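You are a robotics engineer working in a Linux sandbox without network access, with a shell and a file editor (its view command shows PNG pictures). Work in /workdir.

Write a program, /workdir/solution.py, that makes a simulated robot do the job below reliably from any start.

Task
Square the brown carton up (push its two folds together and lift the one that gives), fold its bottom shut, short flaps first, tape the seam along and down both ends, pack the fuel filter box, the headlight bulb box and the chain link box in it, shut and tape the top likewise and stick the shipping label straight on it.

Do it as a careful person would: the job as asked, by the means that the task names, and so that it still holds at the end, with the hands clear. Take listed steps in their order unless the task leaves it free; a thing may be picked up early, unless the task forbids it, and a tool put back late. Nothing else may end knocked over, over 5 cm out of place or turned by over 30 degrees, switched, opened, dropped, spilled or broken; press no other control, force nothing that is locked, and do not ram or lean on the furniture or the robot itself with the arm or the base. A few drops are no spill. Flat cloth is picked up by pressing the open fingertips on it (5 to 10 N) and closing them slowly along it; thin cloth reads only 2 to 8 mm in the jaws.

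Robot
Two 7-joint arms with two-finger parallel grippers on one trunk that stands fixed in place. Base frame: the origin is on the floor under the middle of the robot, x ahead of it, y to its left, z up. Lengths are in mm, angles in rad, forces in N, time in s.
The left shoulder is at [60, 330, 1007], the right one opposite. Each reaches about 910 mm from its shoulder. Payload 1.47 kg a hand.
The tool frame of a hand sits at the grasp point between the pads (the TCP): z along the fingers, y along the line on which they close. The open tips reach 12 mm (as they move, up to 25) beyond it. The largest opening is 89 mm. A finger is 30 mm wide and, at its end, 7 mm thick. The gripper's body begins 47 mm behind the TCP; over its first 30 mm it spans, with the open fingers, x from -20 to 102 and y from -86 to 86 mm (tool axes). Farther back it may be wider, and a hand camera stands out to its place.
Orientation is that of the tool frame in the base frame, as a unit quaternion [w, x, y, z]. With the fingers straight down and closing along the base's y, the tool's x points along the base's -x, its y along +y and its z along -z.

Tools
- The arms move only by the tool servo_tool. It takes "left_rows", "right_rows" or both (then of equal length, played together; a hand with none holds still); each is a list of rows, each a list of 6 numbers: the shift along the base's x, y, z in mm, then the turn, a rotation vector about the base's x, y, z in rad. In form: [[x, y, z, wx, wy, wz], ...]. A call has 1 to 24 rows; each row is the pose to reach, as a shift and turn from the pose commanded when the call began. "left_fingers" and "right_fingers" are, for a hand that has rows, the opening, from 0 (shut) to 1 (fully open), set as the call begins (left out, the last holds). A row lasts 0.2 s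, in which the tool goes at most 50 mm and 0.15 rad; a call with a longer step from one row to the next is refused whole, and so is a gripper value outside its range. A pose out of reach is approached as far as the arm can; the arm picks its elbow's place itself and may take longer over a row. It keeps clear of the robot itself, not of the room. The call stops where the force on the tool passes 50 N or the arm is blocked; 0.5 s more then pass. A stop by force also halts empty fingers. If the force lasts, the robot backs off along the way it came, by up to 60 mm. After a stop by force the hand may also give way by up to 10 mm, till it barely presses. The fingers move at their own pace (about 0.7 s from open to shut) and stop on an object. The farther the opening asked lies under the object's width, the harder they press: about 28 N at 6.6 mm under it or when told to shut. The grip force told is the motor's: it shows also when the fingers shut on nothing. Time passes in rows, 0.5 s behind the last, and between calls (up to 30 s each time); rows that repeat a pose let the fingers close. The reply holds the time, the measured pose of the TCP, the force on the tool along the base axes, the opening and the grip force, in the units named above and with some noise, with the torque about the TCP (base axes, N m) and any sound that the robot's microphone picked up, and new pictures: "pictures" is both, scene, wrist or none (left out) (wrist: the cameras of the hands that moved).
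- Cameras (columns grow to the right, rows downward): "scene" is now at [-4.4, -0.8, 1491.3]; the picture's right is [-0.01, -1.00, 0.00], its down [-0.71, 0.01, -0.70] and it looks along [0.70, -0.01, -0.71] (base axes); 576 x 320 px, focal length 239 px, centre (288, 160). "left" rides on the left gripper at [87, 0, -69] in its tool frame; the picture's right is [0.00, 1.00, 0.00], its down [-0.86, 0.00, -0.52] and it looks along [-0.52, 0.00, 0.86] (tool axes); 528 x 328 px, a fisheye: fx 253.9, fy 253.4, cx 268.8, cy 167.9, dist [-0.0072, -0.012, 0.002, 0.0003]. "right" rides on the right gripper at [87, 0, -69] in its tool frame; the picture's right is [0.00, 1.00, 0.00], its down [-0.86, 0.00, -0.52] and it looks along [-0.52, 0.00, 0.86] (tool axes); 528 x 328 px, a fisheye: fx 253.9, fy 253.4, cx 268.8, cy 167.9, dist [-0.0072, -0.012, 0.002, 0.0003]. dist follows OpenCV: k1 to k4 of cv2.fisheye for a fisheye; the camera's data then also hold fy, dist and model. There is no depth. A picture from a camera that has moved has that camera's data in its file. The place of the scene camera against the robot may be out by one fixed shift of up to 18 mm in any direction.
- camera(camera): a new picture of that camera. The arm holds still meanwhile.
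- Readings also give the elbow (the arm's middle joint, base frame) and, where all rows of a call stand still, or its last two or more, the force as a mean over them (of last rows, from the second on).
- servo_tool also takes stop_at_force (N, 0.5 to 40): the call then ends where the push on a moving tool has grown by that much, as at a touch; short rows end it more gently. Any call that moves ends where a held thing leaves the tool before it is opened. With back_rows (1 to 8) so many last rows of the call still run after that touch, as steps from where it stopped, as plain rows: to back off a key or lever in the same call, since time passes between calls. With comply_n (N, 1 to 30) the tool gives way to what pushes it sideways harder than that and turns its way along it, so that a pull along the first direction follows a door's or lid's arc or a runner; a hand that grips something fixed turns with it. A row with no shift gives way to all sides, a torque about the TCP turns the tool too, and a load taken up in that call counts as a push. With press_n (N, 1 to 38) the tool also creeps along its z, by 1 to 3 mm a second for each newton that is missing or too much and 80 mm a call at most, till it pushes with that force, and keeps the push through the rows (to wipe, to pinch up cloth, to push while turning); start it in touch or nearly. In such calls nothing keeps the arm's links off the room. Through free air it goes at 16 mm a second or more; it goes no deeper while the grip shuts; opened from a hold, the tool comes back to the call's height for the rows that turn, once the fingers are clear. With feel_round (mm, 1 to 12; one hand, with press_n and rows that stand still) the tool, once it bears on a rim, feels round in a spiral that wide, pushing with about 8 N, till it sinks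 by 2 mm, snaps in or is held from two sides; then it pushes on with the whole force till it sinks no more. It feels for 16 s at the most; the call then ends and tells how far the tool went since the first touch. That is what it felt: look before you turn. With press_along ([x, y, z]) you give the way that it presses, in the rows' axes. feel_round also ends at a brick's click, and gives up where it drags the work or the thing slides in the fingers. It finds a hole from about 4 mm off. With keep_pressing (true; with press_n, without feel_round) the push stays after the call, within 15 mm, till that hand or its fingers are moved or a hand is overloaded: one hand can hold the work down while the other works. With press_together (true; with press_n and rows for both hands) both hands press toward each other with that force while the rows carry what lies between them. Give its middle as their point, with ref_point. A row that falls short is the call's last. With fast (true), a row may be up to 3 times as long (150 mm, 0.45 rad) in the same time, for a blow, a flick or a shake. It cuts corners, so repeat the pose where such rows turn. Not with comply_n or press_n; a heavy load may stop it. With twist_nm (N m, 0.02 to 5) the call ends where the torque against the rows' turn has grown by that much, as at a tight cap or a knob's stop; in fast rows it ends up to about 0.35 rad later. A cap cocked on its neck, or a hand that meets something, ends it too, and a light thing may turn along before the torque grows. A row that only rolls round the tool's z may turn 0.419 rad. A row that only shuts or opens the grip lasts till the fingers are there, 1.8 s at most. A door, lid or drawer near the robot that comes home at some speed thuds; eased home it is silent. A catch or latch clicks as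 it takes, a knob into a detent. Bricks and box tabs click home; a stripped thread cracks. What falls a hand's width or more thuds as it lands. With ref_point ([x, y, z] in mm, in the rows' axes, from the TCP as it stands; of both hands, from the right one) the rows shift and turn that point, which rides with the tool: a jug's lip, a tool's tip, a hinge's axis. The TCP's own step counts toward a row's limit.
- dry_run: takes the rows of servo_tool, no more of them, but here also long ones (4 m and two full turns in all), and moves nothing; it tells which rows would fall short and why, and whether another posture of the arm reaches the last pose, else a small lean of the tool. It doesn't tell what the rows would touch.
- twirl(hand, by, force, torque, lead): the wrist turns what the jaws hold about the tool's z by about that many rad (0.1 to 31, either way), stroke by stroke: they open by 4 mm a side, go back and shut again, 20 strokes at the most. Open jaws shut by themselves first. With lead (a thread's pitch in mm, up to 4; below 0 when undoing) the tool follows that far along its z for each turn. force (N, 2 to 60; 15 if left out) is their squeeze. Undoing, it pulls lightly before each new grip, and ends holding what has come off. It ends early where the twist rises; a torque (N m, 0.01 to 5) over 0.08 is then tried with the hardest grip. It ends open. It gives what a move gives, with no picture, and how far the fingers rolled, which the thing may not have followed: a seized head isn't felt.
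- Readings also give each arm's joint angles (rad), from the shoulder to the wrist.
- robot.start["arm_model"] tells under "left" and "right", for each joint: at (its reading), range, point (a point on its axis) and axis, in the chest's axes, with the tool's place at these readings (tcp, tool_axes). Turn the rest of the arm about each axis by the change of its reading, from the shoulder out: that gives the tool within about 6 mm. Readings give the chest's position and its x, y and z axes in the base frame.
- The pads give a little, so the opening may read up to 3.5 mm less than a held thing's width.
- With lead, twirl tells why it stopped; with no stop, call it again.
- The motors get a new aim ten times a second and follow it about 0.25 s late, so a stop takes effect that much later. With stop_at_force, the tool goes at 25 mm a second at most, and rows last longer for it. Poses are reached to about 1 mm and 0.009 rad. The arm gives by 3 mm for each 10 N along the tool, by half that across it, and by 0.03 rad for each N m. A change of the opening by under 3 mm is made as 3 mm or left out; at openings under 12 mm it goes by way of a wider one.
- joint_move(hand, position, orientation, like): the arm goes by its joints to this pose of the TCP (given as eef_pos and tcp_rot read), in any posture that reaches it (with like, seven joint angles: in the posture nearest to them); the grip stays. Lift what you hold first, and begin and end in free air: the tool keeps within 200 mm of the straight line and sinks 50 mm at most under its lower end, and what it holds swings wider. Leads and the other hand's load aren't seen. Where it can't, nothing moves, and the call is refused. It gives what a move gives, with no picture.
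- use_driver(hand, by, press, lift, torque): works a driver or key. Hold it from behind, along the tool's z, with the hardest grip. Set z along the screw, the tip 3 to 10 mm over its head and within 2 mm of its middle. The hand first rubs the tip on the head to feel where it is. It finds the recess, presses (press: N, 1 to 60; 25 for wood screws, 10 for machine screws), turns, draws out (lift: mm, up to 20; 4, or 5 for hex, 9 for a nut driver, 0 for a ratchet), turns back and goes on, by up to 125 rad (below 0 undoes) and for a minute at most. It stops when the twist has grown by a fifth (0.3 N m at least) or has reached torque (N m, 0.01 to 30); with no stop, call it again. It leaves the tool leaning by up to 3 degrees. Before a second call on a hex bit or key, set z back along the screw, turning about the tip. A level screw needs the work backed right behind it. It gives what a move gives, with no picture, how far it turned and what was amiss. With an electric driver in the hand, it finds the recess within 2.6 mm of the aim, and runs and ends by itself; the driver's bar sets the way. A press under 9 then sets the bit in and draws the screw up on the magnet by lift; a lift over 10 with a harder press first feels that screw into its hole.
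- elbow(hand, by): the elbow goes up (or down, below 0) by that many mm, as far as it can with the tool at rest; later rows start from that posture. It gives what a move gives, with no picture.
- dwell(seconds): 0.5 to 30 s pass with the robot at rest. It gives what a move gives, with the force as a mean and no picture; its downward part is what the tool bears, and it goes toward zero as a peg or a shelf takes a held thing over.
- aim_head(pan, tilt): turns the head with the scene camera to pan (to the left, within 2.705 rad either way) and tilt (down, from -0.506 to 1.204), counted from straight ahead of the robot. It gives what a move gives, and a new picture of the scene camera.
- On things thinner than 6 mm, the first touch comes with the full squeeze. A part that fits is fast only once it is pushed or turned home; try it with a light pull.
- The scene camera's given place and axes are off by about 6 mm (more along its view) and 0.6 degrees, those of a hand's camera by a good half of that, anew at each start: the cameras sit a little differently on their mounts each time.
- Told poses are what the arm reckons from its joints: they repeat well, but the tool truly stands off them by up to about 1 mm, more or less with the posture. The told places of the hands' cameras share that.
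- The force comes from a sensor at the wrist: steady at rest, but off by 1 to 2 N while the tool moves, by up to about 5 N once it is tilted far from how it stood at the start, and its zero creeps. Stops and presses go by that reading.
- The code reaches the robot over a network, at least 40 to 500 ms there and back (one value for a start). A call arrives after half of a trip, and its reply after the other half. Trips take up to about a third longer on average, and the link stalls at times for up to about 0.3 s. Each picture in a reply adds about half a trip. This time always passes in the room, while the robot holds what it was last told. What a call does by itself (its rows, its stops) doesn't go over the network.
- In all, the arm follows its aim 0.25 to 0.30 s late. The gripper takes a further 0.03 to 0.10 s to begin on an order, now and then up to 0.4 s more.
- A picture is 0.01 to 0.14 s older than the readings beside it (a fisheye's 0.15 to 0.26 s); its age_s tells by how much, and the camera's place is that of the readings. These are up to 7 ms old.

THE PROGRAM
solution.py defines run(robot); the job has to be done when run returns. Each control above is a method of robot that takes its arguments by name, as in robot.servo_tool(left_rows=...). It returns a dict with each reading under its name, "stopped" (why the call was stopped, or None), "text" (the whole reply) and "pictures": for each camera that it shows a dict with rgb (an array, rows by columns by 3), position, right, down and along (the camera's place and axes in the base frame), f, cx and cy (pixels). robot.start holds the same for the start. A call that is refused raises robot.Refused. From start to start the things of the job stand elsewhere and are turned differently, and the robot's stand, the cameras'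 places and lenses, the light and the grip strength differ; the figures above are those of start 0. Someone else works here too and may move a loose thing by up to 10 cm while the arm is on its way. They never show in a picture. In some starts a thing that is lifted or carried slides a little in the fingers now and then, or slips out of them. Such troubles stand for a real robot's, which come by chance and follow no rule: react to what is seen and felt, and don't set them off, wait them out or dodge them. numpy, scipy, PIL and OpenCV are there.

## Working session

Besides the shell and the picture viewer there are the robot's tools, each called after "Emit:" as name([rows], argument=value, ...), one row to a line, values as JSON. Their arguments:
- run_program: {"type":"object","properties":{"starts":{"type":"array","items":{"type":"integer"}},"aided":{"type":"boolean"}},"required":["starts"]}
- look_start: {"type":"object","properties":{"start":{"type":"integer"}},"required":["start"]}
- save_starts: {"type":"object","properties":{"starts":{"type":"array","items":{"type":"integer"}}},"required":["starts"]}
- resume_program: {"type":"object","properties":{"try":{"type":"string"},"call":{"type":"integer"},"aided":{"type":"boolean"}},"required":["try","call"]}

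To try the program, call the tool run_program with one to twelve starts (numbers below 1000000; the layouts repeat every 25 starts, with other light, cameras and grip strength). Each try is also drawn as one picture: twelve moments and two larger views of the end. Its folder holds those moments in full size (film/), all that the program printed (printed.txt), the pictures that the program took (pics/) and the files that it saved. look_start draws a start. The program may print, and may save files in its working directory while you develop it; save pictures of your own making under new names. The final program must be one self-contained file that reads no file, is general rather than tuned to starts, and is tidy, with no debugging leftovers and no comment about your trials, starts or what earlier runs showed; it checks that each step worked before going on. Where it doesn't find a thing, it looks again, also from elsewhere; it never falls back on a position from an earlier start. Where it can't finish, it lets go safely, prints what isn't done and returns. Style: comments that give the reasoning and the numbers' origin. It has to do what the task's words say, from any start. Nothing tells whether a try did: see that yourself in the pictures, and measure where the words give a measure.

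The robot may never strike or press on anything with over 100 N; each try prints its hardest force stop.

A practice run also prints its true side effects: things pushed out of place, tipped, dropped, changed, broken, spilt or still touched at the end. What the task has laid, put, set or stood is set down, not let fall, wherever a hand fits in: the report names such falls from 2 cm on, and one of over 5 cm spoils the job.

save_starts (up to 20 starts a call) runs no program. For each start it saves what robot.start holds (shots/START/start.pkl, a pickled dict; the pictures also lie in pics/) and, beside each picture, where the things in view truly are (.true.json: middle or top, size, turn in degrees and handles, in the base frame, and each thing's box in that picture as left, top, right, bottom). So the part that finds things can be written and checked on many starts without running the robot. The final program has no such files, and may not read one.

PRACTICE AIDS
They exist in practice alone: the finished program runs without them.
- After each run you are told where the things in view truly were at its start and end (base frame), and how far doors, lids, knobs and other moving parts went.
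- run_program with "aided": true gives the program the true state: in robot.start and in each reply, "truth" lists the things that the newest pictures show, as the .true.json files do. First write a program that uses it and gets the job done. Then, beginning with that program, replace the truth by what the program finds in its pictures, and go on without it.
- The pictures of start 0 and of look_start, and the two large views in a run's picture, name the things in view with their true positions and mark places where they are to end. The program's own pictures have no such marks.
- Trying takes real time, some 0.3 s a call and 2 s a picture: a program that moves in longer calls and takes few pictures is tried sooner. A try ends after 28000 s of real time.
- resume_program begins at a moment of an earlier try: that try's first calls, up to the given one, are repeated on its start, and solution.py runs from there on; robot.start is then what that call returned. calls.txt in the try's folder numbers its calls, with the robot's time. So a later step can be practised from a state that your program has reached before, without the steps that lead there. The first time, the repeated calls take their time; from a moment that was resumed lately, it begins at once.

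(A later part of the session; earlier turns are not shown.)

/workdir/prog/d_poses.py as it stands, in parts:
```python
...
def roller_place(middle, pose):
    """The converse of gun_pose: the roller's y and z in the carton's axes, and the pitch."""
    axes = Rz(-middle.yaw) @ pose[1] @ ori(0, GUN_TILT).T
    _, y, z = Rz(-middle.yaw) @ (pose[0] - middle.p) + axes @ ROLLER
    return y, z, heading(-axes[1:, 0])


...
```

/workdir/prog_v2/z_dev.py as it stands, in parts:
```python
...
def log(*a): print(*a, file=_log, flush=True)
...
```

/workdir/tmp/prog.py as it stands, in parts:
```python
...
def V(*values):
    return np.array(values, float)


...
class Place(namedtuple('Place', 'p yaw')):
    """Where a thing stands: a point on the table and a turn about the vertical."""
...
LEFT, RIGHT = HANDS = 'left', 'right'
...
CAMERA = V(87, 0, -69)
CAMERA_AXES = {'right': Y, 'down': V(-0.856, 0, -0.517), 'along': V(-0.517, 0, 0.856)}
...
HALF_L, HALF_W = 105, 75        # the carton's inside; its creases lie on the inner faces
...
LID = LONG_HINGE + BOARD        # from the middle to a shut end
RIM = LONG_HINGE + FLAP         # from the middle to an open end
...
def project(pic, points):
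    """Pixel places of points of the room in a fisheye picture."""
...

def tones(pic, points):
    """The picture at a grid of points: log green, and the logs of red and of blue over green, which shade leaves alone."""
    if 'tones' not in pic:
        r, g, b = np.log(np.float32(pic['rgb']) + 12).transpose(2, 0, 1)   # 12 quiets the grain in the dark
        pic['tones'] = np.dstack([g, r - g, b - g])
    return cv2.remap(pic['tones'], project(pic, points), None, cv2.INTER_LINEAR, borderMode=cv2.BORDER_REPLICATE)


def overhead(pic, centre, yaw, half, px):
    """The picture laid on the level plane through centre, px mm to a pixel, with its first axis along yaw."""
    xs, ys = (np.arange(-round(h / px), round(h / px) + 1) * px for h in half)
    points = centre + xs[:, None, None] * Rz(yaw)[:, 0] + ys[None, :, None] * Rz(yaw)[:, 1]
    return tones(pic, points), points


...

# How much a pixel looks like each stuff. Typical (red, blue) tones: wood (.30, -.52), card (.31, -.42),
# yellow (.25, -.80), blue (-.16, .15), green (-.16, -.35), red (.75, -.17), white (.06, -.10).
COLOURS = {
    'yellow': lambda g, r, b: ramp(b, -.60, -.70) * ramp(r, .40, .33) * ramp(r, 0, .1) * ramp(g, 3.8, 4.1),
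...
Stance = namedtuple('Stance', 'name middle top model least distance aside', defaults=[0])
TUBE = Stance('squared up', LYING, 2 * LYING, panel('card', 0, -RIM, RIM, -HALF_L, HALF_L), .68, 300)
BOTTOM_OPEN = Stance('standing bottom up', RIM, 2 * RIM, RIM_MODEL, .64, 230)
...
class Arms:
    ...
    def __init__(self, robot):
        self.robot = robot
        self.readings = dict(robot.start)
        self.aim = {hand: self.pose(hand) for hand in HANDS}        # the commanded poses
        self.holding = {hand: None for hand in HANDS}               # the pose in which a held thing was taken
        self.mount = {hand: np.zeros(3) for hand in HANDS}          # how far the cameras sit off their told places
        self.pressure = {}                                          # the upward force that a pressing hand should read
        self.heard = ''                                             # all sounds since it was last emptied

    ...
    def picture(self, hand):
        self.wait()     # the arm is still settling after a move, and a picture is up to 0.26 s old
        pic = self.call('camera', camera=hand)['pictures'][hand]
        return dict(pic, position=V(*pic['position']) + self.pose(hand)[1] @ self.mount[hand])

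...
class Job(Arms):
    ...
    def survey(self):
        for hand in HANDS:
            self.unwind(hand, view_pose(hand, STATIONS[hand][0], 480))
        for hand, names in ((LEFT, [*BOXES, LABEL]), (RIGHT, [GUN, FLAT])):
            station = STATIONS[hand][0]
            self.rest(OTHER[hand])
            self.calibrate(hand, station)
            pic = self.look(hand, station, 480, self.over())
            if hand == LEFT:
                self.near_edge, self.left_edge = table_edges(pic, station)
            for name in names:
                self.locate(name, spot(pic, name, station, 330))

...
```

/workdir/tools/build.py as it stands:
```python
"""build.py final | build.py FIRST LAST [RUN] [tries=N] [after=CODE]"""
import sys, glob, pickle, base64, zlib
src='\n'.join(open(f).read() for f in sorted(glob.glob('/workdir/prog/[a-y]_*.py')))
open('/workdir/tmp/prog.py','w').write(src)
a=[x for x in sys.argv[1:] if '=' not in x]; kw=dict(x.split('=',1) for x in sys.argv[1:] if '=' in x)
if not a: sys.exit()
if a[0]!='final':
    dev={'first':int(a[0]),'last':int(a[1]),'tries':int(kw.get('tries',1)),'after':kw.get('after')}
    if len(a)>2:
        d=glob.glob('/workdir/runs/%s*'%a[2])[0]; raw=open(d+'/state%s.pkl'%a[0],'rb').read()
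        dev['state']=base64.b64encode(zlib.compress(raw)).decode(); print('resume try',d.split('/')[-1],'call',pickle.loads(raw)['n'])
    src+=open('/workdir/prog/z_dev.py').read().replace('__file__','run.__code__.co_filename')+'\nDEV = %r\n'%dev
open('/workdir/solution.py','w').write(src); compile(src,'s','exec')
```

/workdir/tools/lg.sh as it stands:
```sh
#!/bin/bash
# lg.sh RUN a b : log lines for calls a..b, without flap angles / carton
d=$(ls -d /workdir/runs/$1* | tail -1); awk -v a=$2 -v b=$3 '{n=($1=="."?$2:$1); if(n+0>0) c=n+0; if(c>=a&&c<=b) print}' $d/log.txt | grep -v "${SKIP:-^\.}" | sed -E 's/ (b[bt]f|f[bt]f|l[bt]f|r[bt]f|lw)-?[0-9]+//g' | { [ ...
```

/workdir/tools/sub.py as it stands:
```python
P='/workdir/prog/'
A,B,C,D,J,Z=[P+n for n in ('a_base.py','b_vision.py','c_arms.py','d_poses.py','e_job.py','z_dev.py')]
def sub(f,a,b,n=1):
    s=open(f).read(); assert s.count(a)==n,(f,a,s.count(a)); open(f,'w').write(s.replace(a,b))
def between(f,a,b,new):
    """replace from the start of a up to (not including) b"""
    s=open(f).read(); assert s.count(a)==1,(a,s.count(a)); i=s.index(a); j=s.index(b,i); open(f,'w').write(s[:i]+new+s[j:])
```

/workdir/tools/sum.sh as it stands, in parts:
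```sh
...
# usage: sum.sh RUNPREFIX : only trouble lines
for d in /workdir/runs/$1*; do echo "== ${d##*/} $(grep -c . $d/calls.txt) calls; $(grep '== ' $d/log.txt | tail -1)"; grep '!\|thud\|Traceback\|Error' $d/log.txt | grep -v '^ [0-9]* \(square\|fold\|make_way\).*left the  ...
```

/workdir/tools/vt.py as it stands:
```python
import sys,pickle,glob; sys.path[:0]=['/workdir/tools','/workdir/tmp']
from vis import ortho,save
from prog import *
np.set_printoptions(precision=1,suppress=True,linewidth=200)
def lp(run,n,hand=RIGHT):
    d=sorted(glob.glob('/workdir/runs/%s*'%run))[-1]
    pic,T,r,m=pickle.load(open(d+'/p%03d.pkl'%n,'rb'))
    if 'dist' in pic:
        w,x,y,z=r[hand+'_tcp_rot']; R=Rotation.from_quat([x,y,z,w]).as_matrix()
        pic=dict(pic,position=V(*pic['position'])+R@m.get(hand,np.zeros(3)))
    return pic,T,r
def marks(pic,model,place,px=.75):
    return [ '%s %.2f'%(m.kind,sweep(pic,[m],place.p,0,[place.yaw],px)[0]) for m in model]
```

View /workdir/tmp/m.png

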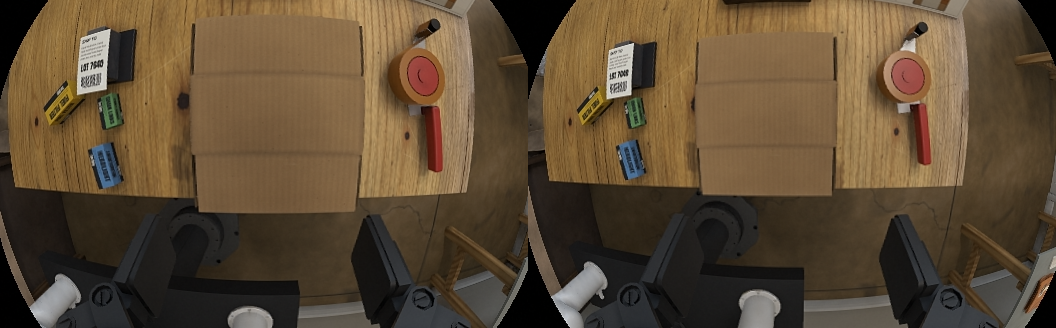

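```bash
cd /workdir/tools && cat > t15.py <<'EOF'
from vt import *
import re
np.set_printoptions(precision=2,suppress=True,linewidth=200,floatmode='fixed',sign=' ')
rows=[]
for d in sorted(glob.glob('/workdir/runs/05[67]*')):
    run=d.split('/')[-1]; ns=sorted(int(f[-7:-4]) for f in glob.glob(d+'/p[0-9][0-9][0-9].pkl')); out=[]
    for h,idx,st in ((LEFT,ns[:3],V(610,110,800)),(RIGHT,None,V(610,-380,800))):
        if idx is None:
            L=[int(l.split()[1]) for l in open(d+'/log.txt') if 'calibrate' in l and 'pict' in l and 'R[' in l]; idx=L[:3]
        pics=[lp(run,n,h)[0] for n in idx]
        for p in pics: tones(p,V([[600,0,800]]))
        t=np.median(np.vstack([p['tones'][60:200,130:400].reshape(-1,3) for p in pics]),0)
        cam=dict(pics[0],position=CAMERA,**CAMERA_AXES)
        pts=V(*[[(15,s*y,z) for y in (47,49) for z in range(-20,5,2)] for s in (-1,1)])
        f=np.median(np.vstack([cv2.remap(p['tones'],project(cam,pts),None,cv2.INTER_LINEAR).reshape(-1,3) for p in pics]),0)
        out+=[t,f]
    lines=open(d+'/log.txt').read().split('\n'); i=next(i for i,l in enumerate(lines) if 'match squared' in l)
    n=int(lines[i-1].split()[1]); x,y=map(float,lines[i].split()[6].split(','))
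    pic=lp(run,n)[0]; c=np.median(overhead(pic,V(x,y,957),0,(110,95),3)[0].reshape(-1,3),0)
    print(run[-2:],*out,'card',c); rows.append(np.r_[out[2],out[3],c])
R=np.array(rows); print(R.mean(0),R.std(0),(R[:,6:]-R[:,:3]).std(0),(R[:,6:]-R[:,3:6]).std(0))
EOF
python3 t15.py
```

```text
50 [ 4.79  0.29 -0.50] [ 4.19  0.05 -0.05] [ 4.74  0.30 -0.42] [ 4.28  0.03 -0.03] card [ 4.74  0.30 -0.41]
53 [ 4.95  0.30 -0.52] [ 4.21  0.05 -0.06] [ 4.84  0.30 -0.42] [ 4.21  0.05 -0.05] card [ 4.86  0.30 -0.42]
54 [ 4.80  0.32 -0.54] [ 4.14  0.08 -0.07] [ 4.92  0.32 -0.47] [ 4.13  0.07 -0.05] card [ 4.80  0.33 -0.43]
55 [ 5.12  0.30 -0.52] [ 4.37  0.07 -0.06] [ 4.82  0.32 -0.45] [ 4.22  0.08 -0.06] card [ 4.68  0.33 -0.44]
56 [ 5.00  0.26 -0.49] [ 4.24  0.01 -0.00] [ 4.71  0.32 -0.43] [ 4.12  0.08 -0.05] card [ 4.84  0.34 -0.43]
57 [ 4.85  0.31 -0.55] [ 4.26  0.06 -0.06] [ 4.81  0.31 -0.45] [ 4.32  0.06 -0.05] card [ 4.73  0.31 -0.43]
60 [ 4.91  0.27 -0.49] [ 4.38  0.03 -0.01] [ 4.68  0.29 -0.48] [ 4.06  0.03 -0.01] card [ 4.57  0.28 -0.39]
62 [ 4.94  0.31 -0.54] [ 4.09  0.09 -0.08] [ 4.80  0.30 -0.44] [ 4.14  0.06 -0.06] card [ 4.77  0.29 -0.42]
68 [ 4.93  0.28 -0.51] [ 4.06  0.01  0.00] [ 4.99  0.28 -0.44] [ 4.23  0.13 -0.12] card [ 4.80  0.31 -0.44]
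69 [ 4.84  0.30 -0.52] [ 3.99  0.05 -0.02] [ 4.89  0.27 -0.43] [ 4.22  0.05 -0.04] card [ 4.86  0.28 -0.41]
71 [ 4.95  0.32 -0.56] [ 4.07  0.09 -0.07] [ 4.99  0.27 -0.44] [ 4.38  0.03 -0.03] card [ 4.88  0.28 -0.42]
72 [ 4.89  0.28 -0.51] [ 4.16  0.11 -0.12] [ 4.80  0.29 -0.48] [ 4.15  0.05 -0.03] card [ 4.87  0.30 -0.42]
58 [ 4.96  0.33 -0.57] [ 4.46  0.16 -0.18] [ 4.74  0.23 -0.43] [ 4.01  0.03 -0.07] card [ 4.92  0.22 -0.39]
59 [ 4.90  0.30 -0.52] [ 4.45  0.05 -0.02] [ 4.84  0.31 -0.42] [ 4.17  0.06 -0.03] card [ 4.84  0.32 -0.41]
61 [ 4.83  0.26 -0.48] [ 3.91  0.00  0.00] [ 4.88  0.33 -0.44] [ 4.28  0.06 -0.03] card [ 4.84  0.33 -0.43]
65 [ 4.97  0.25 -0.55] [ 4.15  0.00 -0.05] [ 4.91  0.32 -0.43] [ 3.92  0.14 -0.12] card [ 4.85  0.32 -0.42]
66 [ 5.00  0.27 -0.52] [ 4.22  0.03 -0.04] [ 4.80  0.30 -0.43] [ 4.15  0.05 -0.06] card [ 4.71  0.29 -0.41]
73 [ 4.92  0.29 -0.51] [ 4.32  0.03 -0.03] [ 4.85  0.28 -0.41] [ 4.30  0.03 -0.02] card [ 4.80  0.28 -0.39]
75 [ 4.96  0.30 -0.50] [ 3.99  0.12 -0.07] [ 4.85  0.32 -0.44] [ 4.41  0.12 -0.08] card [ 4.80  0.32 -0.43]
76 [ 4.94  0.26 -0.47] [ 4.06 -0.01 -0.00] [ 4.80  0.25 -0.41] [ 4.20 -0.00 -0.00] card [ 4.68  0.26 -0.38]
78 [ 4.80  0.28 -0.50] [ 4.15  0.03 -0.03] [ 4.85  0.28 -0.40] [ 4.32  0.03 -0.02] card [ 4.85  0.28 -0.39]
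82 [ 4.98  0.24 -0.50] [ 4.48 -0.01 -0.00] [ 4.76  0.23 -0.35] [ 4.16 -0.02  0.03] card [ 4.69  0.23 -0.34]
85 [ 4.91  0.29 -0.51] [ 4.21  0.09 -0.10] [ 4.76  0.33 -0.50] [ 3.65  0.14 -0.11] card [ 4.59  0.32 -0.40]
87 [ 4.88  0.26 -0.49] [ 3.94  0.03 -0.02] [ 4.80  0.29 -0.45] [ 4.29  0.02 -0.04] card [ 4.77  0.28 -0.43]
[ 4.83  0.29 -0.44  4.18  0.06 -0.05  4.78  0.29 -0.41] [ 0.08  0.03  0.03  0.16  0.04  0.04  0.09  0.03  0.02] [ 0.09  0.01  0.03] [ 0.15  0.03  0.03]
```

```bash
cd /workdir/tools && cat > t15.py <<'EOF'
from vt import *
import re
np.set_printoptions(precision=3,suppress=True,linewidth=200,floatmode='fixed',sign=' ')
data={LEFT:[],RIGHT:[]}
for d in sorted(glob.glob('/workdir/runs/05[67]*')):
    run=d.split('/')[-1]; lines=open(d+'/log.txt').read().split('\n')
    for h,st,key,z,half in ((LEFT,V(610,110,800),'match label',875,(45,30)),(RIGHT,V(610,-380,800),'match squared',957,(110,95))):
        n=[int(l.split()[1]) for l in lines if 'survey' in l and 'pict' in l and h[0].upper()+'[' in l][0]
        sp=lp(run,n,h)[0]; im=overhead(sp,st,0,(150,250),3)[0].reshape(-1,3)
        i=[i for i,l in enumerate(lines) if key in l][1 if h==LEFT else 0]
        n=int(lines[i-1].split()[1]); m=re.search(r' 0\.\d\d (\S+),(\S+) (\S+)',lines[i]); x,y,yaw=map(float,m.groups())
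        c=overhead(lp(run,n,h)[0],V(x,y,z),yaw,half,1)[0].reshape(-1,3); c=np.median(c[c[:,0]>np.percentile(c[:,0],70 if h==LEFT else 0)],0)
        whole=sp['tones'][0:220,60:470].reshape(-1,3)
        data[h].append([c,np.median(im,0),np.percentile(im,25,0),np.median(whole,0),whole.mean(0)])
for h in HANDS:
    R=np.array(data[h]); print(h,'ref',R[:,0].mean(0),R[:,0].std(0),R[:,0].min(0),R[:,0].max(0))
    for k,name in enumerate(('median','p25','wholemed','wholemean'),1): print('  ',name,R[:,k].mean(0),R[:,k].std(0),'resid',(R[:,0]-R[:,k]).std(0))
EOF
python3 t15.py
```

```text
left ref [ 5.453  0.058 -0.096] [ 0.065  0.022  0.019] [ 5.299  0.013 -0.127] [ 5.556  0.096 -0.062]
   median [ 4.799  0.297 -0.517] [ 0.091  0.022  0.022] resid [ 0.077  0.012  0.015]
   p25 [ 4.696  0.276 -0.564] [ 0.089  0.022  0.024] resid [ 0.076  0.011  0.010]
   wholemed [ 4.787  0.290 -0.496] [ 0.087  0.023  0.024] resid [ 0.074  0.011  0.014]
   wholemean [ 4.707  0.259 -0.444] [ 0.095  0.025  0.029] resid [ 0.083  0.012  0.017]
right ref [ 4.782  0.295 -0.411] [ 0.089  0.030  0.022] [ 4.566  0.217 -0.436] [ 4.923  0.341 -0.339]
   median [ 4.793  0.300 -0.429] [ 0.082  0.028  0.025] resid [ 0.055  0.004  0.011]
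   p25 [ 4.738  0.286 -0.482] [ 0.080  0.027  0.034] resid [ 0.055  0.006  0.029]
   wholemed [ 4.786  0.294 -0.425] [ 0.078  0.028  0.022] resid [ 0.058  0.005  0.008]
   wholemean [ 4.734  0.290 -0.431] [ 0.077  0.029  0.022] resid [ 0.062  0.005  0.008]
```

```bash
cd /workdir/tools && python3 - <<'EOF'
from sub import *
between(B,"def tones(","def overhead(",'''def log_tones(rgb):
    """Log green, and the logs of red and of blue over green, which shade leaves alone."""
    r, g, b = np.log(np.float32(rgb) + 12).transpose(2, 0, 1)       # 12 quiets the grain in the dark
    return np.dstack([g, r - g, b - g])


def colour_cast(pic, usual):
    """By how much a camera tints the table, whose usual (red, blue) tones are known."""
    seen = np.median(log_tones(pic['rgb'][:220, 60:-60]), (0, 1))   # above the fingers, within the fisheye's circle
    return np.float32([0, *np.clip(seen[1:] - usual, -.1, .1)])


def tones(pic, points):
    """The picture at a grid of points, without its camera's cast."""
    if 'tones' not in pic:
        pic['tones'] = log_tones(pic['rgb']) - pic['cast']
    return cv2.remap(pic['tones'], project(pic, points), None, cv2.INTER_LINEAR, borderMode=cv2.BORDER_REPLICATE)


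''')
sub(C,"        self.pressure = {}  ","        self.cast = {hand: 0 for hand in HANDS}                     # and how they tint their pictures\n        self.pressure = {}  ")
sub(C,"@ self.mount[hand])","@ self.mount[hand], cast=self.cast[hand])")
sub(J,"""            if hand == LEFT:
                self.near_edge""","""            pic['cast'] = self.cast[hand] = colour_cast(pic, WOOD if hand == LEFT else CARD)
            if hand == LEFT:
                self.near_edge""")
sub(B,"""# How much a pixel looks like each stuff. Typical (red, blue) tones: wood (.30, -.52), card (.31, -.42),
# yellow (.25, -.80), blue (-.16, .15), green (-.16, -.35), red (.75, -.17), white (.06, -.10).
""","""# How much a pixel looks like each stuff. Besides wood and card, the usual (red, blue) tones are
# yellow (.25, -.80), blue (-.16, .15), green (-.16, -.35), red (.75, -.17) and white (.06, -.10).
WOOD, CARD = (.29, -.50), (.30, -.43)
""")
sub('/workdir/tools/vt.py',"    return pic,T,r","    pic.setdefault('cast',0)\n    return pic,T,r")
sub(B,"-HALF_L, HALF_L), .68,","-HALF_L, HALF_L), .65,",2)
EOF
python3 build.py; f(){ grep -B$2 -A$3 "SETBACK.*$4" ../runs/057_start$1/log.txt | grep -v '^\.' | sed 's/; the commanded pose.*//; s/ b[bt]f[0-9]* .*\( C [0-9]\)/\1/' | cut -c1-230; }; f 59 22 12 'no tape'; f 61 12 8 'missed'
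```

```text
 495 roll_to:1267   l[F -3,2,16] R[482,-340,1059|F -1.0,-6.1,-4.4|g22]   
 496 roll_to:1267   l[F -3,2,16] R[482,-340,1072|F -1.3,-5.9,-4.2|g22]   
 497 roll_to:1267   l[F -3,2,16] R[481,-340,1083|F -1.1,-5.8,-4.6|g22]   
 498 roll_to:1267   l[F -2,2,16] R[482,-340,1093|F -1.4,-5.7,-4.3|g22]   
 499 roll_to:1267   l[F -2,1,15] R[482,-333,1099|F -1.8,-6.5,-3.4|g23]   
 500 roll_to:1267   l[F -2,2,15] R[482,-325,1108|F -1.0,-4.4,2.3|g22]   
 501 roll_to:1267   l[F -3,2,16] R[482,-317,1110|F -0.8,-4.3,-1.3|g22]   
 502 roll_to:1267   l[F -2,2,15] R[482,-316,1110|F -1.6,-5.5,1.0|g22]   
 503 roll_to:1267   l[F -2,2,16] R[482,-307,1114|F -1.1,-4.6,1.2|g22]   
 504 roll_to:1267   l[F -2,2,16] R[482,-297,1115|F -0.6,-1.3,3.3|g22]   
 505 roll_to:1267   l[F -2,2,16] R[483,-289,1116|F -0.3,-0.6,3.6|g22]   
 506 roll_to:1267   l[F -2,2,16] R[482,-278,1116|F -1.2,-1.5,3.7|g22]   
 507 roll_to:1267   l[F -2,2,16] R[482,-262,1116|F -1.2,-1.5,3.6|g22]   
 508 roll_to:1267   l[F -2,2,16] R[483,-248,1116|F -1.1,-1.4,4.2|g22]   
 509 roll_to:1267   l[F -2,2,16] R[483,-233,1116|F -1.3,-1.3,3.7|g22]   
 510 roll_to:1267   l[F -2,2,16] R[483,-218,1116|F -1.2,-1.1,3.8|g22]   
 511 lift_gun_off:1293   l[F -2,2,16] R[483,-221,1154|F -1.1,-0.3,-3.6|g22]   
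 512 lift_gun_off:1294   l[F -2,2,16] R[484,-208,1152|F -1.0,0.0,-3.5|g22]   
 513 tape:1241   l[F -2,2,16] R[482,-460,1142|F -1.0,-0.2,-3.3|g22]   
 516 tape:1243   l[F -2,1,6] R[502,-662,913|F -1.3,-0.1,0.3|g0] C 565,-180,850 y-91 t90  !STOP stopped in row 19 (right hand): the held thing left the tool
!! SETBACK tape the top no tape is heard coming off the roll
 517 dev:0   l[F -2,1,6] btf86 ftf86 lw90  
 # match tape gun 0.92 476.8,-726.0 22.8 moved 10.0,-63.2
 # match fuel filter box 0.80 581.4,46.5 95.1 moved 0.5,-0.5
 # match fuel filter box 0.64 581.5,46.0 94.5 moved 0.6,-1.0
 296 pick_box:930   L[583,34,931|F 0.1,0.2,0.6|g74] C 620,-201,850 y-90 t90 fu 581,46,822 y95 t0  
 297 reach_down:894   L[583,33,850|F 0.0,-0.1,0.5|g74] C 620,-201,850 y-90 t90  
 298 take:939 grip  L[583,33,851|F 0.0,0.0,0.4|g0]   
 299 take:941 grip  L[583,33,851|F 0.0,-0.1,0.4|g70]   
!! SETBACK pack the fuel filter box the jaws missed the fuel filter box
 300 dev:0     
 # match standing open z176 0.79 545.3,-200.8 0.4 moved 0.0,0.0
```

```bash
cd /workdir/tools && ./lg.sh 057_start59 470 495 | grep -v '^\.' | cut -c1-200; ./lg.sh 057_start59 555 580 | grep -v '^\.' | cut -c1-150; cat slides.py tails.py
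```

```text
 # match tape gun 0.89 466.8,-662.7 0.3 moved -0.7,-0.0
 475 pick_gun:1185   l[F -3,3,16] R[501,-662,893|F -0.9,-0.4,0.3|g60]   
 476 reach_down:894   l[F -2,2,16] R[502,-662,832|F -1.0,-0.7,0.5|g60]   
 # match tape gun 0.85 466.0,-662.7 0.0 moved -0.8,0.0
 479 take:939 grip  l[F -3,2,16] R[501,-662,833|F -0.9,-0.8,0.7|g22]   
 480 take:944   l[F -3,3,16] R[502,-662,913|F -1.0,-0.5,-4.0|g22] ch 490,-130,866 y89 t0  
 481 tape:1233   l[F -2,2,16] R[481,-490,1065|F -0.8,-0.7,-3.5|g22]  
 484 run_tape:1255   l[F -3,2,16] R[482,-490,1066|F -0.9,-0.3,-2.7|g22]   
 486 run_tape:1255   l[F -2,2,15] R[480,-380,1039|F -1.5,-0.8,-3.5|g22]   
 488 roll_to:1267   l[F -2,2,16] R[481,-351,1039|F -1.0,-0.6,-3.7|g22]   
 489 roll_to:1267   l[F -3,2,16] R[481,-349,1039|F -0.8,-2.7,-3.7|g22]   
 490 roll_to:1267   l[F -2,2,16] R[482,-346,1038|F -1.3,-3.1,-3.6|g22]   
 491 roll_to:1267   l[F -2,2,16] R[482,-344,1038|F -1.2,-4.5,-3.4|g22]   
 492 roll_to:1267   l[F -3,2,16] R[482,-343,1038|F -1.0,-5.2,-3.2|g22]   
 493 roll_to:1267   l[F -2,2,16] R[481,-342,1048|F -1.4,-4.6,-3.2|g22]   
 494 roll_to:1267   l[F -2,2,16] R[482,-341,1048|F -1.5,-5.2,-4.0|g22]   
 495 roll_to:1267   l[F -3,2,16] R[482,-340,1059|F -1.0,-6.1,-4.4|g22]   
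 555 take:939 grip  l[F -1,1,6] R[503,-662,833|F -0.8,-0.7,0.6|g22]   
 556 take:944   l[F -1,1,6] R[502,-662,913|F -1.2,-0.6,-3.9|g22] ch 491,-130,866 y89 t0  
 557 keep_bearing:580   L[492,-106,933|F -1.2,1.4,8.0|g48] !short 23 q 0.7,0.3,-0.1,2.0,1.2,0.7,-1.8  
 558 keep_bearing:580   L[492,-106,929|F -1.5,1.7,8.6|g48] !short 24 q 0.7,0.3,-0.1,2.0,1.2,0.7,-1.8 r[F -1,-0,-4]  
 559 keep_bearing:580   L[492,-106,927|F -2.3,2.0,10.6|g48] !short 25 q 0.7,0.3,-0.1,2.0,1.2,0.7,-1.8  
 560 keep_bearing:580   L[492,-106,927|F -2.4,2.5,14.3|g48] !short 28 q 0.7,0.3,-0.1,2.0,1.2,0.7,-1.8   
 561 tape:1233   l[F -2,3,15] R[481,-490,1065|F -1.2,-0.2,-4.3|g22]   
 564 run_tape:1255   l[F -2,3,14] R[481,-490,1064|F -1.2,0.1,-3.5|g22]   
 566 run_tape:1255   l[F -3,3,15] R[480,-379,1038|F -1.1,-0.3,-3.9|g22]   
 568 roll_to:1267   l[F -2,2,14] R[481,-351,1039|F -1.0,-0.4,-3.8|g22]   
 569 roll_to:1267   l[F -2,2,14] R[481,-348,1040|F -0.8,-1.9,-4.0|g22]   
 570 roll_to:1267   l[F -2,2,14] R[481,-346,1040|F -1.3,-2.9,-3.6|g22]   
 571 roll_to:1267   l[F -2,2,14] R[481,-344,1040|F -1.3,-4.2,-3.6|g22]  heard rip 
 572 roll_to:1267   l[F -2,2,14] R[482,-342,1041|F -1.4,-4.8,-3.7|g22]   
 573 roll_to:1267   l[F -2,2,14] R[481,-342,1041|F -0.9,-5.2,-3.8|g22]   
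 574 roll_to:1267   l[F -2,3,15] R[481,-341,1050|F -0.7,-5.1,-4.3|g22]  heard snap, rip 
 575 roll_to:1267   l[F -2,2,15] R[481,-340,1061|F -1.1,-5.3,-4.5|g22]  heard rip 
 576 roll_to:1267   l[F -2,2,14] R[481,-340,1074|F -1.3,-5.5,-4.4|g22]   
 577 roll_to:1267   l[F -2,2,14] R[481,-339,1086|F -1.2,-5.7,-4.5|g22]  heard rip 
 578 roll_to:1267   l[F -2,2,14] R[482,-340,1097|F -1.2,-5.4,-2.9|g22]   
 579 roll_to:1267   l[F -2,2,14] R[481,-331,1106|F -0.6,-3.4,1.5|g22]  heard rip 
 580 roll_to:1267   l[F -2,2,14] R[482,-324,1108|F -1.0,-3.5,-1.8|g22]   
"""slides.py RUNPREFIX: changes of held things relative to the hand"""
from vt import *
for d in sorted(glob.glob('/workdir/runs/%s*'%sys.argv[1])):
    recs=pickle.load(open(d+'/recs.pkl','rb')); o=[]; base={}
    for n,c,r,T in recs:
        for h,names in ((RIGHT,['red tape gun']),(LEFT,list(BOXES))):
            w,x,y,z=r[h+'_tcp_rot']; R=Rotation.from_quat([x,y,z,w]).as_matrix(); p=V(*r[h+'_eef_pos'])
            held=r[h+'_gripper_force']>12 and r[h+'_finger_gap']>15
            if not held: base.pop(h,None); continue
            for name in names:
                if name in T and norm(V(*T[name]['centre'])-p)<(90 if h==RIGHT else 45):
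                    rel=R.T@(V(*T[name]['centre'])-p)
                    if h not in base: base[h]=rel; g=r[h+'_gripper_force']
                    elif norm(rel-base[h])>3.2: o.append('%d %s %s %s'%(n,c[0].split(':')[0],name[:5],rel-base[h])); base[h]=rel
    print(d[-7:],'%.0fN'%g,'; '.join(o[:6]))
from vt import *
ims=[]
for run in sys.argv[1:]:
    d=glob.glob('/workdir/runs/%s*'%run)[0]
    for n,ch,r,T in pickle.load(open(d+'/recs.pkl','rb')):
        if 'right wall' in T and 'left wall' in T: c=(V(*T['right wall']['centre'])+T['left wall']['centre'])/2; yaw=wrap(T['brown carton']['yaw']+90,180) if 'brown carton' in T else 0
        if any(x.startswith('check_tape') for x in ch) and not any(x.startswith('measure') for x in ch) and ch[0].startswith('picture'):
            pic,_,rd,mount=pickle.load(open(d+'/p%03d.pkl'%n,'rb')); hand=min(HANDS,key=lambda h:norm(V(*rd[h+'_eef_pos'])-pic['position']))
            pic=lp(run,n,hand); pic=pic[0] if isinstance(pic,tuple) else pic
            m=Place(c,yaw); pts=V(*[[m.at(x,SIDE[hand]*108.5,z) for x in np.arange(-60,60,.6)] for z in np.arange(60,-60,-.6)])
            im=cv2.remap(pic['rgb'],project(pic,pts),None,cv2.INTER_LINEAR)
            for z in range(-40,60,20): cv2.putText(im,'-%d'%z if z>=0 else '%d'%z,(0,int((60-z)/.6)+4),0,.4,(255,255,255))
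            ims.append(im)
cv2.imwrite('/workdir/tmp/m.png',np.vstack([np.hstack((ims+[0*ims[0]]*8)[i:i+8]) for i in range(0,len(ims),8)])[...,::-1])
```

```bash
cd /workdir/tools && cat > t16.py <<'EOF'
from vt import *
for d in sorted(glob.glob('/workdir/runs/%s*'%sys.argv[1])):
    recs=pickle.load(open(d+'/recs.pkl','rb')); o=None
    for n,c,r,T in recs:
        names=[x.split(':')[0] for x in c]
        if 'run_tape' in names and names[0]=='wait' and 'hold_aside' not in names: idle=V(*r['right_force']); o=[]; z0=None
        if names[0]=='roll_to' and o is not None:
            w,x,y,z=r['right_tcp_rot']; R=Rotation.from_quat([x,y,z,w]).as_matrix(); p=V(*r['right_eef_pos'])
            mid=LID if (z0 or p[2])<1075 else RIM; z0=z0 or p[2]
            _,zz,pitch=roller_place(Place(V(0,0,800+mid),0),(p,R)); F=idle[1]-r['right_force'][1]; h=str(r.get('heard'))
            if F>2: o.append('%.0f/%.1f%s%s'%(zz,F,'S'*('snap' in h),'R'*('rip' in h)))
            if zz>20: print(d[-2:],'T' if mid==LID else 'B','p%.1f'%pitch,' '.join(o)); o=None
EOF
python3 t16.py '05[67]'
```

```text
50 B p93.1 -13/2.1 -13/3.2 -14/3.9 -14/4.5 -4/4.7 8/5.0R 20/4.7R 31/5.1R
53 B p93.6 -11/3.0 -11/3.7 -11/4.6 -3/4.9 9/4.7R 21/4.6R
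54 B p93.3 -12/3.0 -12/3.4 -12/4.6 -3/4.6 9/4.6R 21/4.6R
54 T p93.4 -11/2.9S -10/4.1R -11/4.5R -2/4.6SR 11/4.8R 23/5.1R
55 B p93.4 -10/2.2 -11/3.0 -11/3.9 -11/4.6 -2/4.3 -2/4.9 10/5.3R 21/4.8R
55 T p93.2 -12/2.3S -12/3.4S -13/4.0R -13/4.1R -13/4.8R -4/5.2R 8/5.2SR 20/4.7R
56 B p93.3 -11/2.1 -11/3.1 -11/4.3 -11/4.7 -2/4.4 10/5.0R 22/4.8R
56 T p93.4 -10/2.5S -11/3.4S -11/4.0R -11/4.8R -2/5.1R 9/4.9SR 22/4.7R
57 B p93.4 -10/2.8 -11/3.3 -11/4.2 -12/5.1 -2/4.3 -2/5.3 10/5.4R 22/5.3R
57 T p93.3 -11/3.0S -11/3.3S -11/4.2R -11/4.4R -2/4.8R 10/5.1SR 22/5.6R
60 B p93.4 -11/2.5 -11/3.3 -12/4.3 -3/4.1 -2/4.5 10/4.6R 21/5.4R
60 T p93.1 -11/2.7S -11/4.2S -11/4.1R -12/4.6R -3/4.9R 9/5.5SR 22/5.2R
62 B p93.6 -11/2.5 -11/3.7 -12/4.2 -12/5.1 -2/4.8 9/5.0R 21/5.3R
68 B p93.4 -12/2.7 -12/3.7 -13/4.4 -13/4.5 -13/5.2 -4/4.4 -3/5.0 8/5.1R 20/4.8R
68 T p93.0 -11/2.2S -13/3.7S -12/4.3R -12/5.1R -3/4.9R 9/4.9SR 21/5.4R
69 B p93.6 -10/2.1 -10/3.0 -10/4.0 -10/3.9 -10/4.1 -1/4.8 11/4.6R 22/5.0R
69 T p93.1 -11/2.3S -11/4.0R -11/4.7R -3/4.6R 10/4.7SR 22/5.1SR
71 B p93.3 -12/2.5 -13/3.3 -13/4.4 -4/4.7 7/5.0R 20/5.0R 31/5.1R
71 T p93.1 -11/2.5S -10/3.7R -11/4.0R -12/4.2R -12/4.8R -2/5.0R 9/4.6SR 21/5.0R
72 B p93.2 -12/3.0 -12/3.4 -13/4.4 -13/4.9 -4/4.7 9/4.9R 20/5.1R 32/5.1R
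72 T p93.1 -11/3.0S -11/3.4S -11/4.3R -2/4.6R 9/4.8SR 22/4.7SR
58 B p93.3 -10/2.9 -11/4.1 -12/4.0 -12/4.5 -3/4.7 9/4.9R 21/5.0R
58 T p93.3 -10/2.6S -11/3.4S -11/3.8R -11/4.5R -2/5.3R 11/5.3SR 23/4.8SR
59 B p93.3 -12/2.3 -12/3.1 -12/4.1 -12/4.6 -4/4.4 9/4.7R 21/4.8R
59 T p93.2 -11/2.4 -12/3.8 -12/4.5 -2/3.9 -2/4.5 9/5.4 21/5.2
59 T p93.3 -10/2.4 -10/3.7R -9/4.3R -10/4.7R -1/4.6SR 11/4.8R 23/5.0R
61 B p93.3 -10/2.4 -10/3.4 -11/3.5 -11/4.6 -3/4.6 9/5.2R 22/4.6R
61 T p93.3 -8/2.7S -8/3.7S -9/4.4R -0/4.5SR 12/4.7R 24/4.9R
65 B p92.8 -13/2.1 -12/3.1 -12/4.3 -13/4.5 -4/4.6 8/4.8R 19/4.6R 32/5.4R
65 T p93.4 -11/2.6 -11/3.7R -11/4.3R -12/5.0R -3/4.7R 9/5.2SR 21/4.7SR
66 B p93.4 -12/2.6 -12/3.6 -12/4.2 -13/4.5 -4/4.6 8/4.5R 20/4.7R
66 T p93.3 -11/2.4S -11/3.6S -11/4.1R -12/5.0R -2/4.2SR -2/5.0SR 9/5.2R 21/4.9R
73 B p93.3 -8/2.2 -8/3.4 -8/4.2 -8/4.6 1/4.7 13/4.9R 25/5.1R
73 T p93.6 -9/2.1S -9/3.4S -9/4.1R -10/4.2R -10/4.9R -0/4.6SR 11/5.0R 24/5.2R
75 B p93.3 -11/3.2 -11/3.8 -11/4.4 -2/4.4 10/4.5R 22/4.9R
75 T p93.5 -8/2.4S -8/3.5S -7/3.7S -8/4.6R 1/4.8SR 14/4.7R 26/5.3R
76 B p93.0 -11/2.8 -10/3.9 -10/4.7 -1/4.3 -1/4.8 11/5.0R 23/5.0R
76 T p93.3 -10/2.4 -10/2.9 -11/4.3R -12/4.8R -2/4.5R 10/4.9SR 22/5.0SR
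78 B p93.4 -9/2.9 -10/4.1 -11/4.5 -1/4.4 11/5.0R 23/4.5R
78 T p93.1 -10/2.7S -10/3.8R -11/4.2R -11/4.5R -2/5.0R 10/4.8SR 22/5.3R
85 B p93.2 -11/3.0 -12/3.5 -12/4.4 -3/4.5 10/4.7R 21/4.5R
85 T p93.2 -11/3.0S -11/4.1R -11/4.7R -2/4.5R 10/5.4SR 22/4.7SR
87 B p93.1 -11/2.1 -12/3.1 -11/4.1 -12/4.7 -3/4.4 9/5.2R 22/4.4R
87 T p93.1 -12/3.2S -13/4.0R -13/4.6R -4/4.8R 8/5.2SR 20/5.1R
```

```bash
cd /workdir/tools && python3 slides.py 057; python3 - <<'EOF'
from vt import *
recs=pickle.load(open('/workdir/runs/057_start59/recs.pkl','rb'))
for n,c,r,T in recs:
    if 'red tape gun' in T and n in (479,480,481,485,487,492,496,503,510,512,513,515,555,556,565,567,573,577,590):
        w,x,y,z=r['right_tcp_rot']; R=Rotation.from_quat([x,y,z,w]).as_matrix(); p=V(*r['right_eef_pos']); g=T['red tape gun']
        print(n,R.T@(V(*g['centre'])-p),V(*g['centre']),g['yaw'],g['tilt'],r['right_gripper_force'],r['right_finger_gap'],r['right_ft_torque'],r.get('heard'),r['clock'])
print([(n,r['heard']) for n,c,r,T in recs if 395<n<575 and 'heard' in r['text']])
print([r['text'][-300:] for n,c,r,T in recs if n in (496,)])
EOF
```

```text
start58 28N 
start59 22N 238 tape red t [-1.5 -0.6  2.8]; 241 tape red t [-3.4 -0.7  3.4]; 245 set_down red t [ 3.   1.2 -3.1]; 481 tape red t [-2.1  0.3  3.2]; 513 tape red t [2.4 0.2 4. ]; 634 tape red t [-1.7 -0.1  4.2]
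start61 28N 451 roll_to red t [ 0.1 -3.4 -0.2]; 499 roll_to red t [0.1 2.6 1.9]
start65 28N 238 tape red t [-2.2  0.1  2.5]
start66 28N 
start73 28N 275 lift_gun_off red t [1.8 0.3 2.7]; 403 pack fuel  [-1.2  0.4  3.5]; 578 lift_gun_off red t [3.2 1.2 3.7]
start75 28N 
start76 28N 217 tape red t [3.9 0.3 5.2]
start78 23N 
start82 23N 
start85 28N 503 tape red t [-2.3 -1.9  3.9]; 510 set_down red t [ 2.4  1.2 -1.9]
start87 28N 
479 [ 39.7 -17.8  45.2] [ 561. -644.  829.] 0.0 0 21.7 22.0 [0.14, 0.02, 0.06] thud 845.7
480 [ 38.7 -17.9  46.9] [ 562. -644.  907.] 0.0 3 22.2 22.0 [-0.01, 0.24, 0.04] thud 847.6
481 [ 37.6 -17.5  48.4] [ 503. -453. 1018.] 49.0 64 22.4 22.0 [-0.11, 0.09, 0.06] thud 851.4
485 [ 37.3 -16.9  48.8] [ 489. -548. 1039.] -83.0 94 21.8 22.0 [0.43, 0.08, 0.12] thud 860.4
487 [ 36.7 -17.1  49. ] [ 489. -392.  977.] 37.0 96 21.8 22.0 [0.14, -0.03, 0.04] thud 864.0
492 [ 36.8 -18.   48.7] [ 490. -357.  977.] 23.0 96 21.4 22.0 [-0.74, -0.03, 0.0] thud 869.4
496 [ 37.  -18.2  48.8] [ 490. -355. 1010.] 18.0 96 22.1 22.3 [-0.99, -0.01, -0.02] thud 874.0
503 [ 37.7 -17.7  48.2] [ 490. -328. 1054.] -30.0 97 21.9 22.3 [-0.57, -0.04, 0.0] thud 882.2
510 [ 37.5 -16.7  48.4] [ 491. -240. 1057.] -39.0 96 22.4 22.0 [0.09, -0.15, 0.01] thud 891.4
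512 [ 36.9 -17.3  49.1] [ 492. -253. 1108.] -79.0 95 21.9 22.0 [0.32, 0.05, 0.03] thud 894.3
513 [ 40.  -17.3  52.4] [ 507. -420. 1092.] 49.0 64 22.1 22.0 [-0.19, 0.1, 0.0] thud 898.9
515 [ 40.3 -17.1  51.8] [ 507. -420. 1093.] 49.0 64 22.3 22.0 [-0.16, 0.07, 0.04] thud 901.0
555 [ 38.7 -17.2  45.1] [ 562. -645.  829.] 0.0 0 21.8 22.0 [0.05, 0.11, 0.03] thud 958.3
556 [ 38.7 -17.6  46. ] [ 562. -644.  907.] 0.0 1 21.9 22.0 [-0.02, 0.22, 0.03] thud 960.1
565 [ 37.7 -17.   45.8] [ 486. -546. 1040.] -89.0 91 22.2 22.0 [0.39, 0.04, 0.08] thud 976.2
567 [ 38.1 -17.3  46.2] [ 486. -392.  978.] 72.0 92 21.8 22.0 [0.1, -0.05, 0.02] thud 979.8
573 [ 38.4 -17.9  46. ] [ 486. -356.  980.] 54.0 92 22.2 22.3 [-0.84, -0.07, 0.04] rip 986.0
577 [ 38.3 -17.7  45.8] [ 486. -354. 1026.] 49.0 92 22.1 22.3 [-1.01, -0.08, 0.02] rip 991.3
590 [ 38.2 -17.5  46.1] [ 488. -253. 1057.] -72.0 92 22.2 22.0 [0.05, -0.05, 0.0] rip 1006.9
[(571, 'rip'), (574, 'snap, rip')]
[".852, -0.988, -0.756, 2.613, -1.117, 0.728, -2.342]\nright_elbow: [-60.1, -522.0, 1200.1]\nright joints allow a turn about the tool's z of: [6.283, -0.698]\nchest position: [-0.2, -0.1, 1007.0]\nchest axes: [[1.0, 0.0, 0.0002], [0.0, 1.0, 0.0001], [-0.0002, -0.0001, 1.0]]\nhead pan, tilt: [-0.101, 0.885]"]
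```

```bash
cd /workdir/tools && cat > t17.py <<'EOF'
from vt import *
first=True
for d in sorted(glob.glob('/workdir/runs/%s*'%sys.argv[1])):
    recs=pickle.load(open(d+'/recs.pkl','rb')); o=[]; k=None
    for n,c,r,T in recs:
        names=[x.split(':')[0] for x in c]
        if 'right wall' in T: wall=T['right wall']
        if 'red tape gun' not in T: continue
        g=T['red tape gun']
        if names[0]=='take' and 'pick_gun' in names: o.append('| %.0fN lift %d'%(r['right_gripper_force'],g['tilt'])); k=0
        if names[0]=='roll_to':
            k+=1
            if k in (1,7,22,42):
                if first: print(g); first=False
                o.append('%d'%g['tilt'])
            if k==7: o.append('(x%+d)'%(g['centre'][0]-wall['centre'][0]))
    print(d[-2:],' '.join(o))
EOF
python3 t17.py '05[67]'
```

```text
{'name': 'red tape gun', 'centre': [540.0, -366.0, 1049.0], 'size': [307.0, 125.0, 58.0], 'yaw': 92.0, 'tilt': 90, 'foot_top_z': [891.0, 1207.0], 'handles': [[541.0, -356.0, 1144.0]]}
50 | 28N lift 0 90 90 (x-1) 90 90
53 | 28N lift 0 90 90 (x+1) 90 90
54 | 28N lift 1 90 90 (x-1) 90 90 | 27N lift 1 90 90 (x+2) 90 90
55 | 28N lift 0 90 91 (x-1) 90 90 | 28N lift 0 90 90 (x+3) 90 90
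56 | 28N lift 0 91 91 (x+1) 91 90 | 28N lift 0 | 28N lift 1 | 28N lift 1 91 91 (x+2) 90 90
57 | 28N lift 0 90 91 (x-2) 91 90 | 28N lift 0 90 90 (x-1) 90 90
60 | 28N lift 0 91 91 (x+0) 90 90 | 28N lift 0 91 91 (x+2) 91 90
62 | 28N lift 1 90 90 (x-2) 90 91
68 | 27N lift 1 90 91 (x+1) 90 90 | 28N lift 1 90 90 (x+1) 90 90
69 | 28N lift 0 | 29N lift 1 | 28N lift 0 90 90 (x-2) 91 90 | 28N lift 0 90 90 (x-2) 90 90
71 | 28N lift 1 90 90 (x-1) 91 90 | 28N lift 1 90 90 (x+0) 90 90
72 | 28N lift 1 90 91 (x-1) 90 90 | 28N lift 1 90 90 (x+2) 90 90
58 | 28N lift 1 90 90 (x+0) 90 90 | 28N lift 1 90 90 (x+0) 90 90
59 | 22N lift 1 92 92 (x-1) 92 91 | 22N lift 3 96 96 (x+4) 96 | 22N lift 1 | 22N lift 1 92 92 (x+0) 92 91
61 | 28N lift 0 90 90 (x+0) 90 90 | 28N lift 0 90 90 (x-1) 90 90
65 | 28N lift 0 90 90 (x-1) 90 90 | 28N lift 0 90 90 (x+0) 90 90
66 | 28N lift 0 90 91 (x+0) 91 91 | 28N lift 0 90 91 (x+1) 91 90
73 | 28N lift 0 90 90 (x+1) 90 90 | 28N lift 1 90 91 (x-2) 91 90
75 | 27N lift 0 91 91 (x-2) 91 90 | 28N lift 0 90 90 (x-2) 90 90
76 | 28N lift 0 90 90 (x-2) 91 90 | 28N lift 0 | 28N lift 1 | 28N lift 0 90 90 (x-1) 90 90
78 | 24N lift 0 90 90 (x-4) 90 90 | 24N lift 0 90 90 (x-1) 90 90
82 
85 | 27N lift 0 90 91 (x+1) 91 90 | 28N lift 0 90 91 (x+0) 91 90
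87 | 28N lift 0 90 90 (x-2) 90 90 | 27N lift 0 90 90 (x+1) 90 90
```

```bash
cd /workdir/tools && python3 tails.py 057_start58 057_start59 057_start61 057_start65 057_start66 057_start73 057_start75 057_start85
```

```text
(no output)
```

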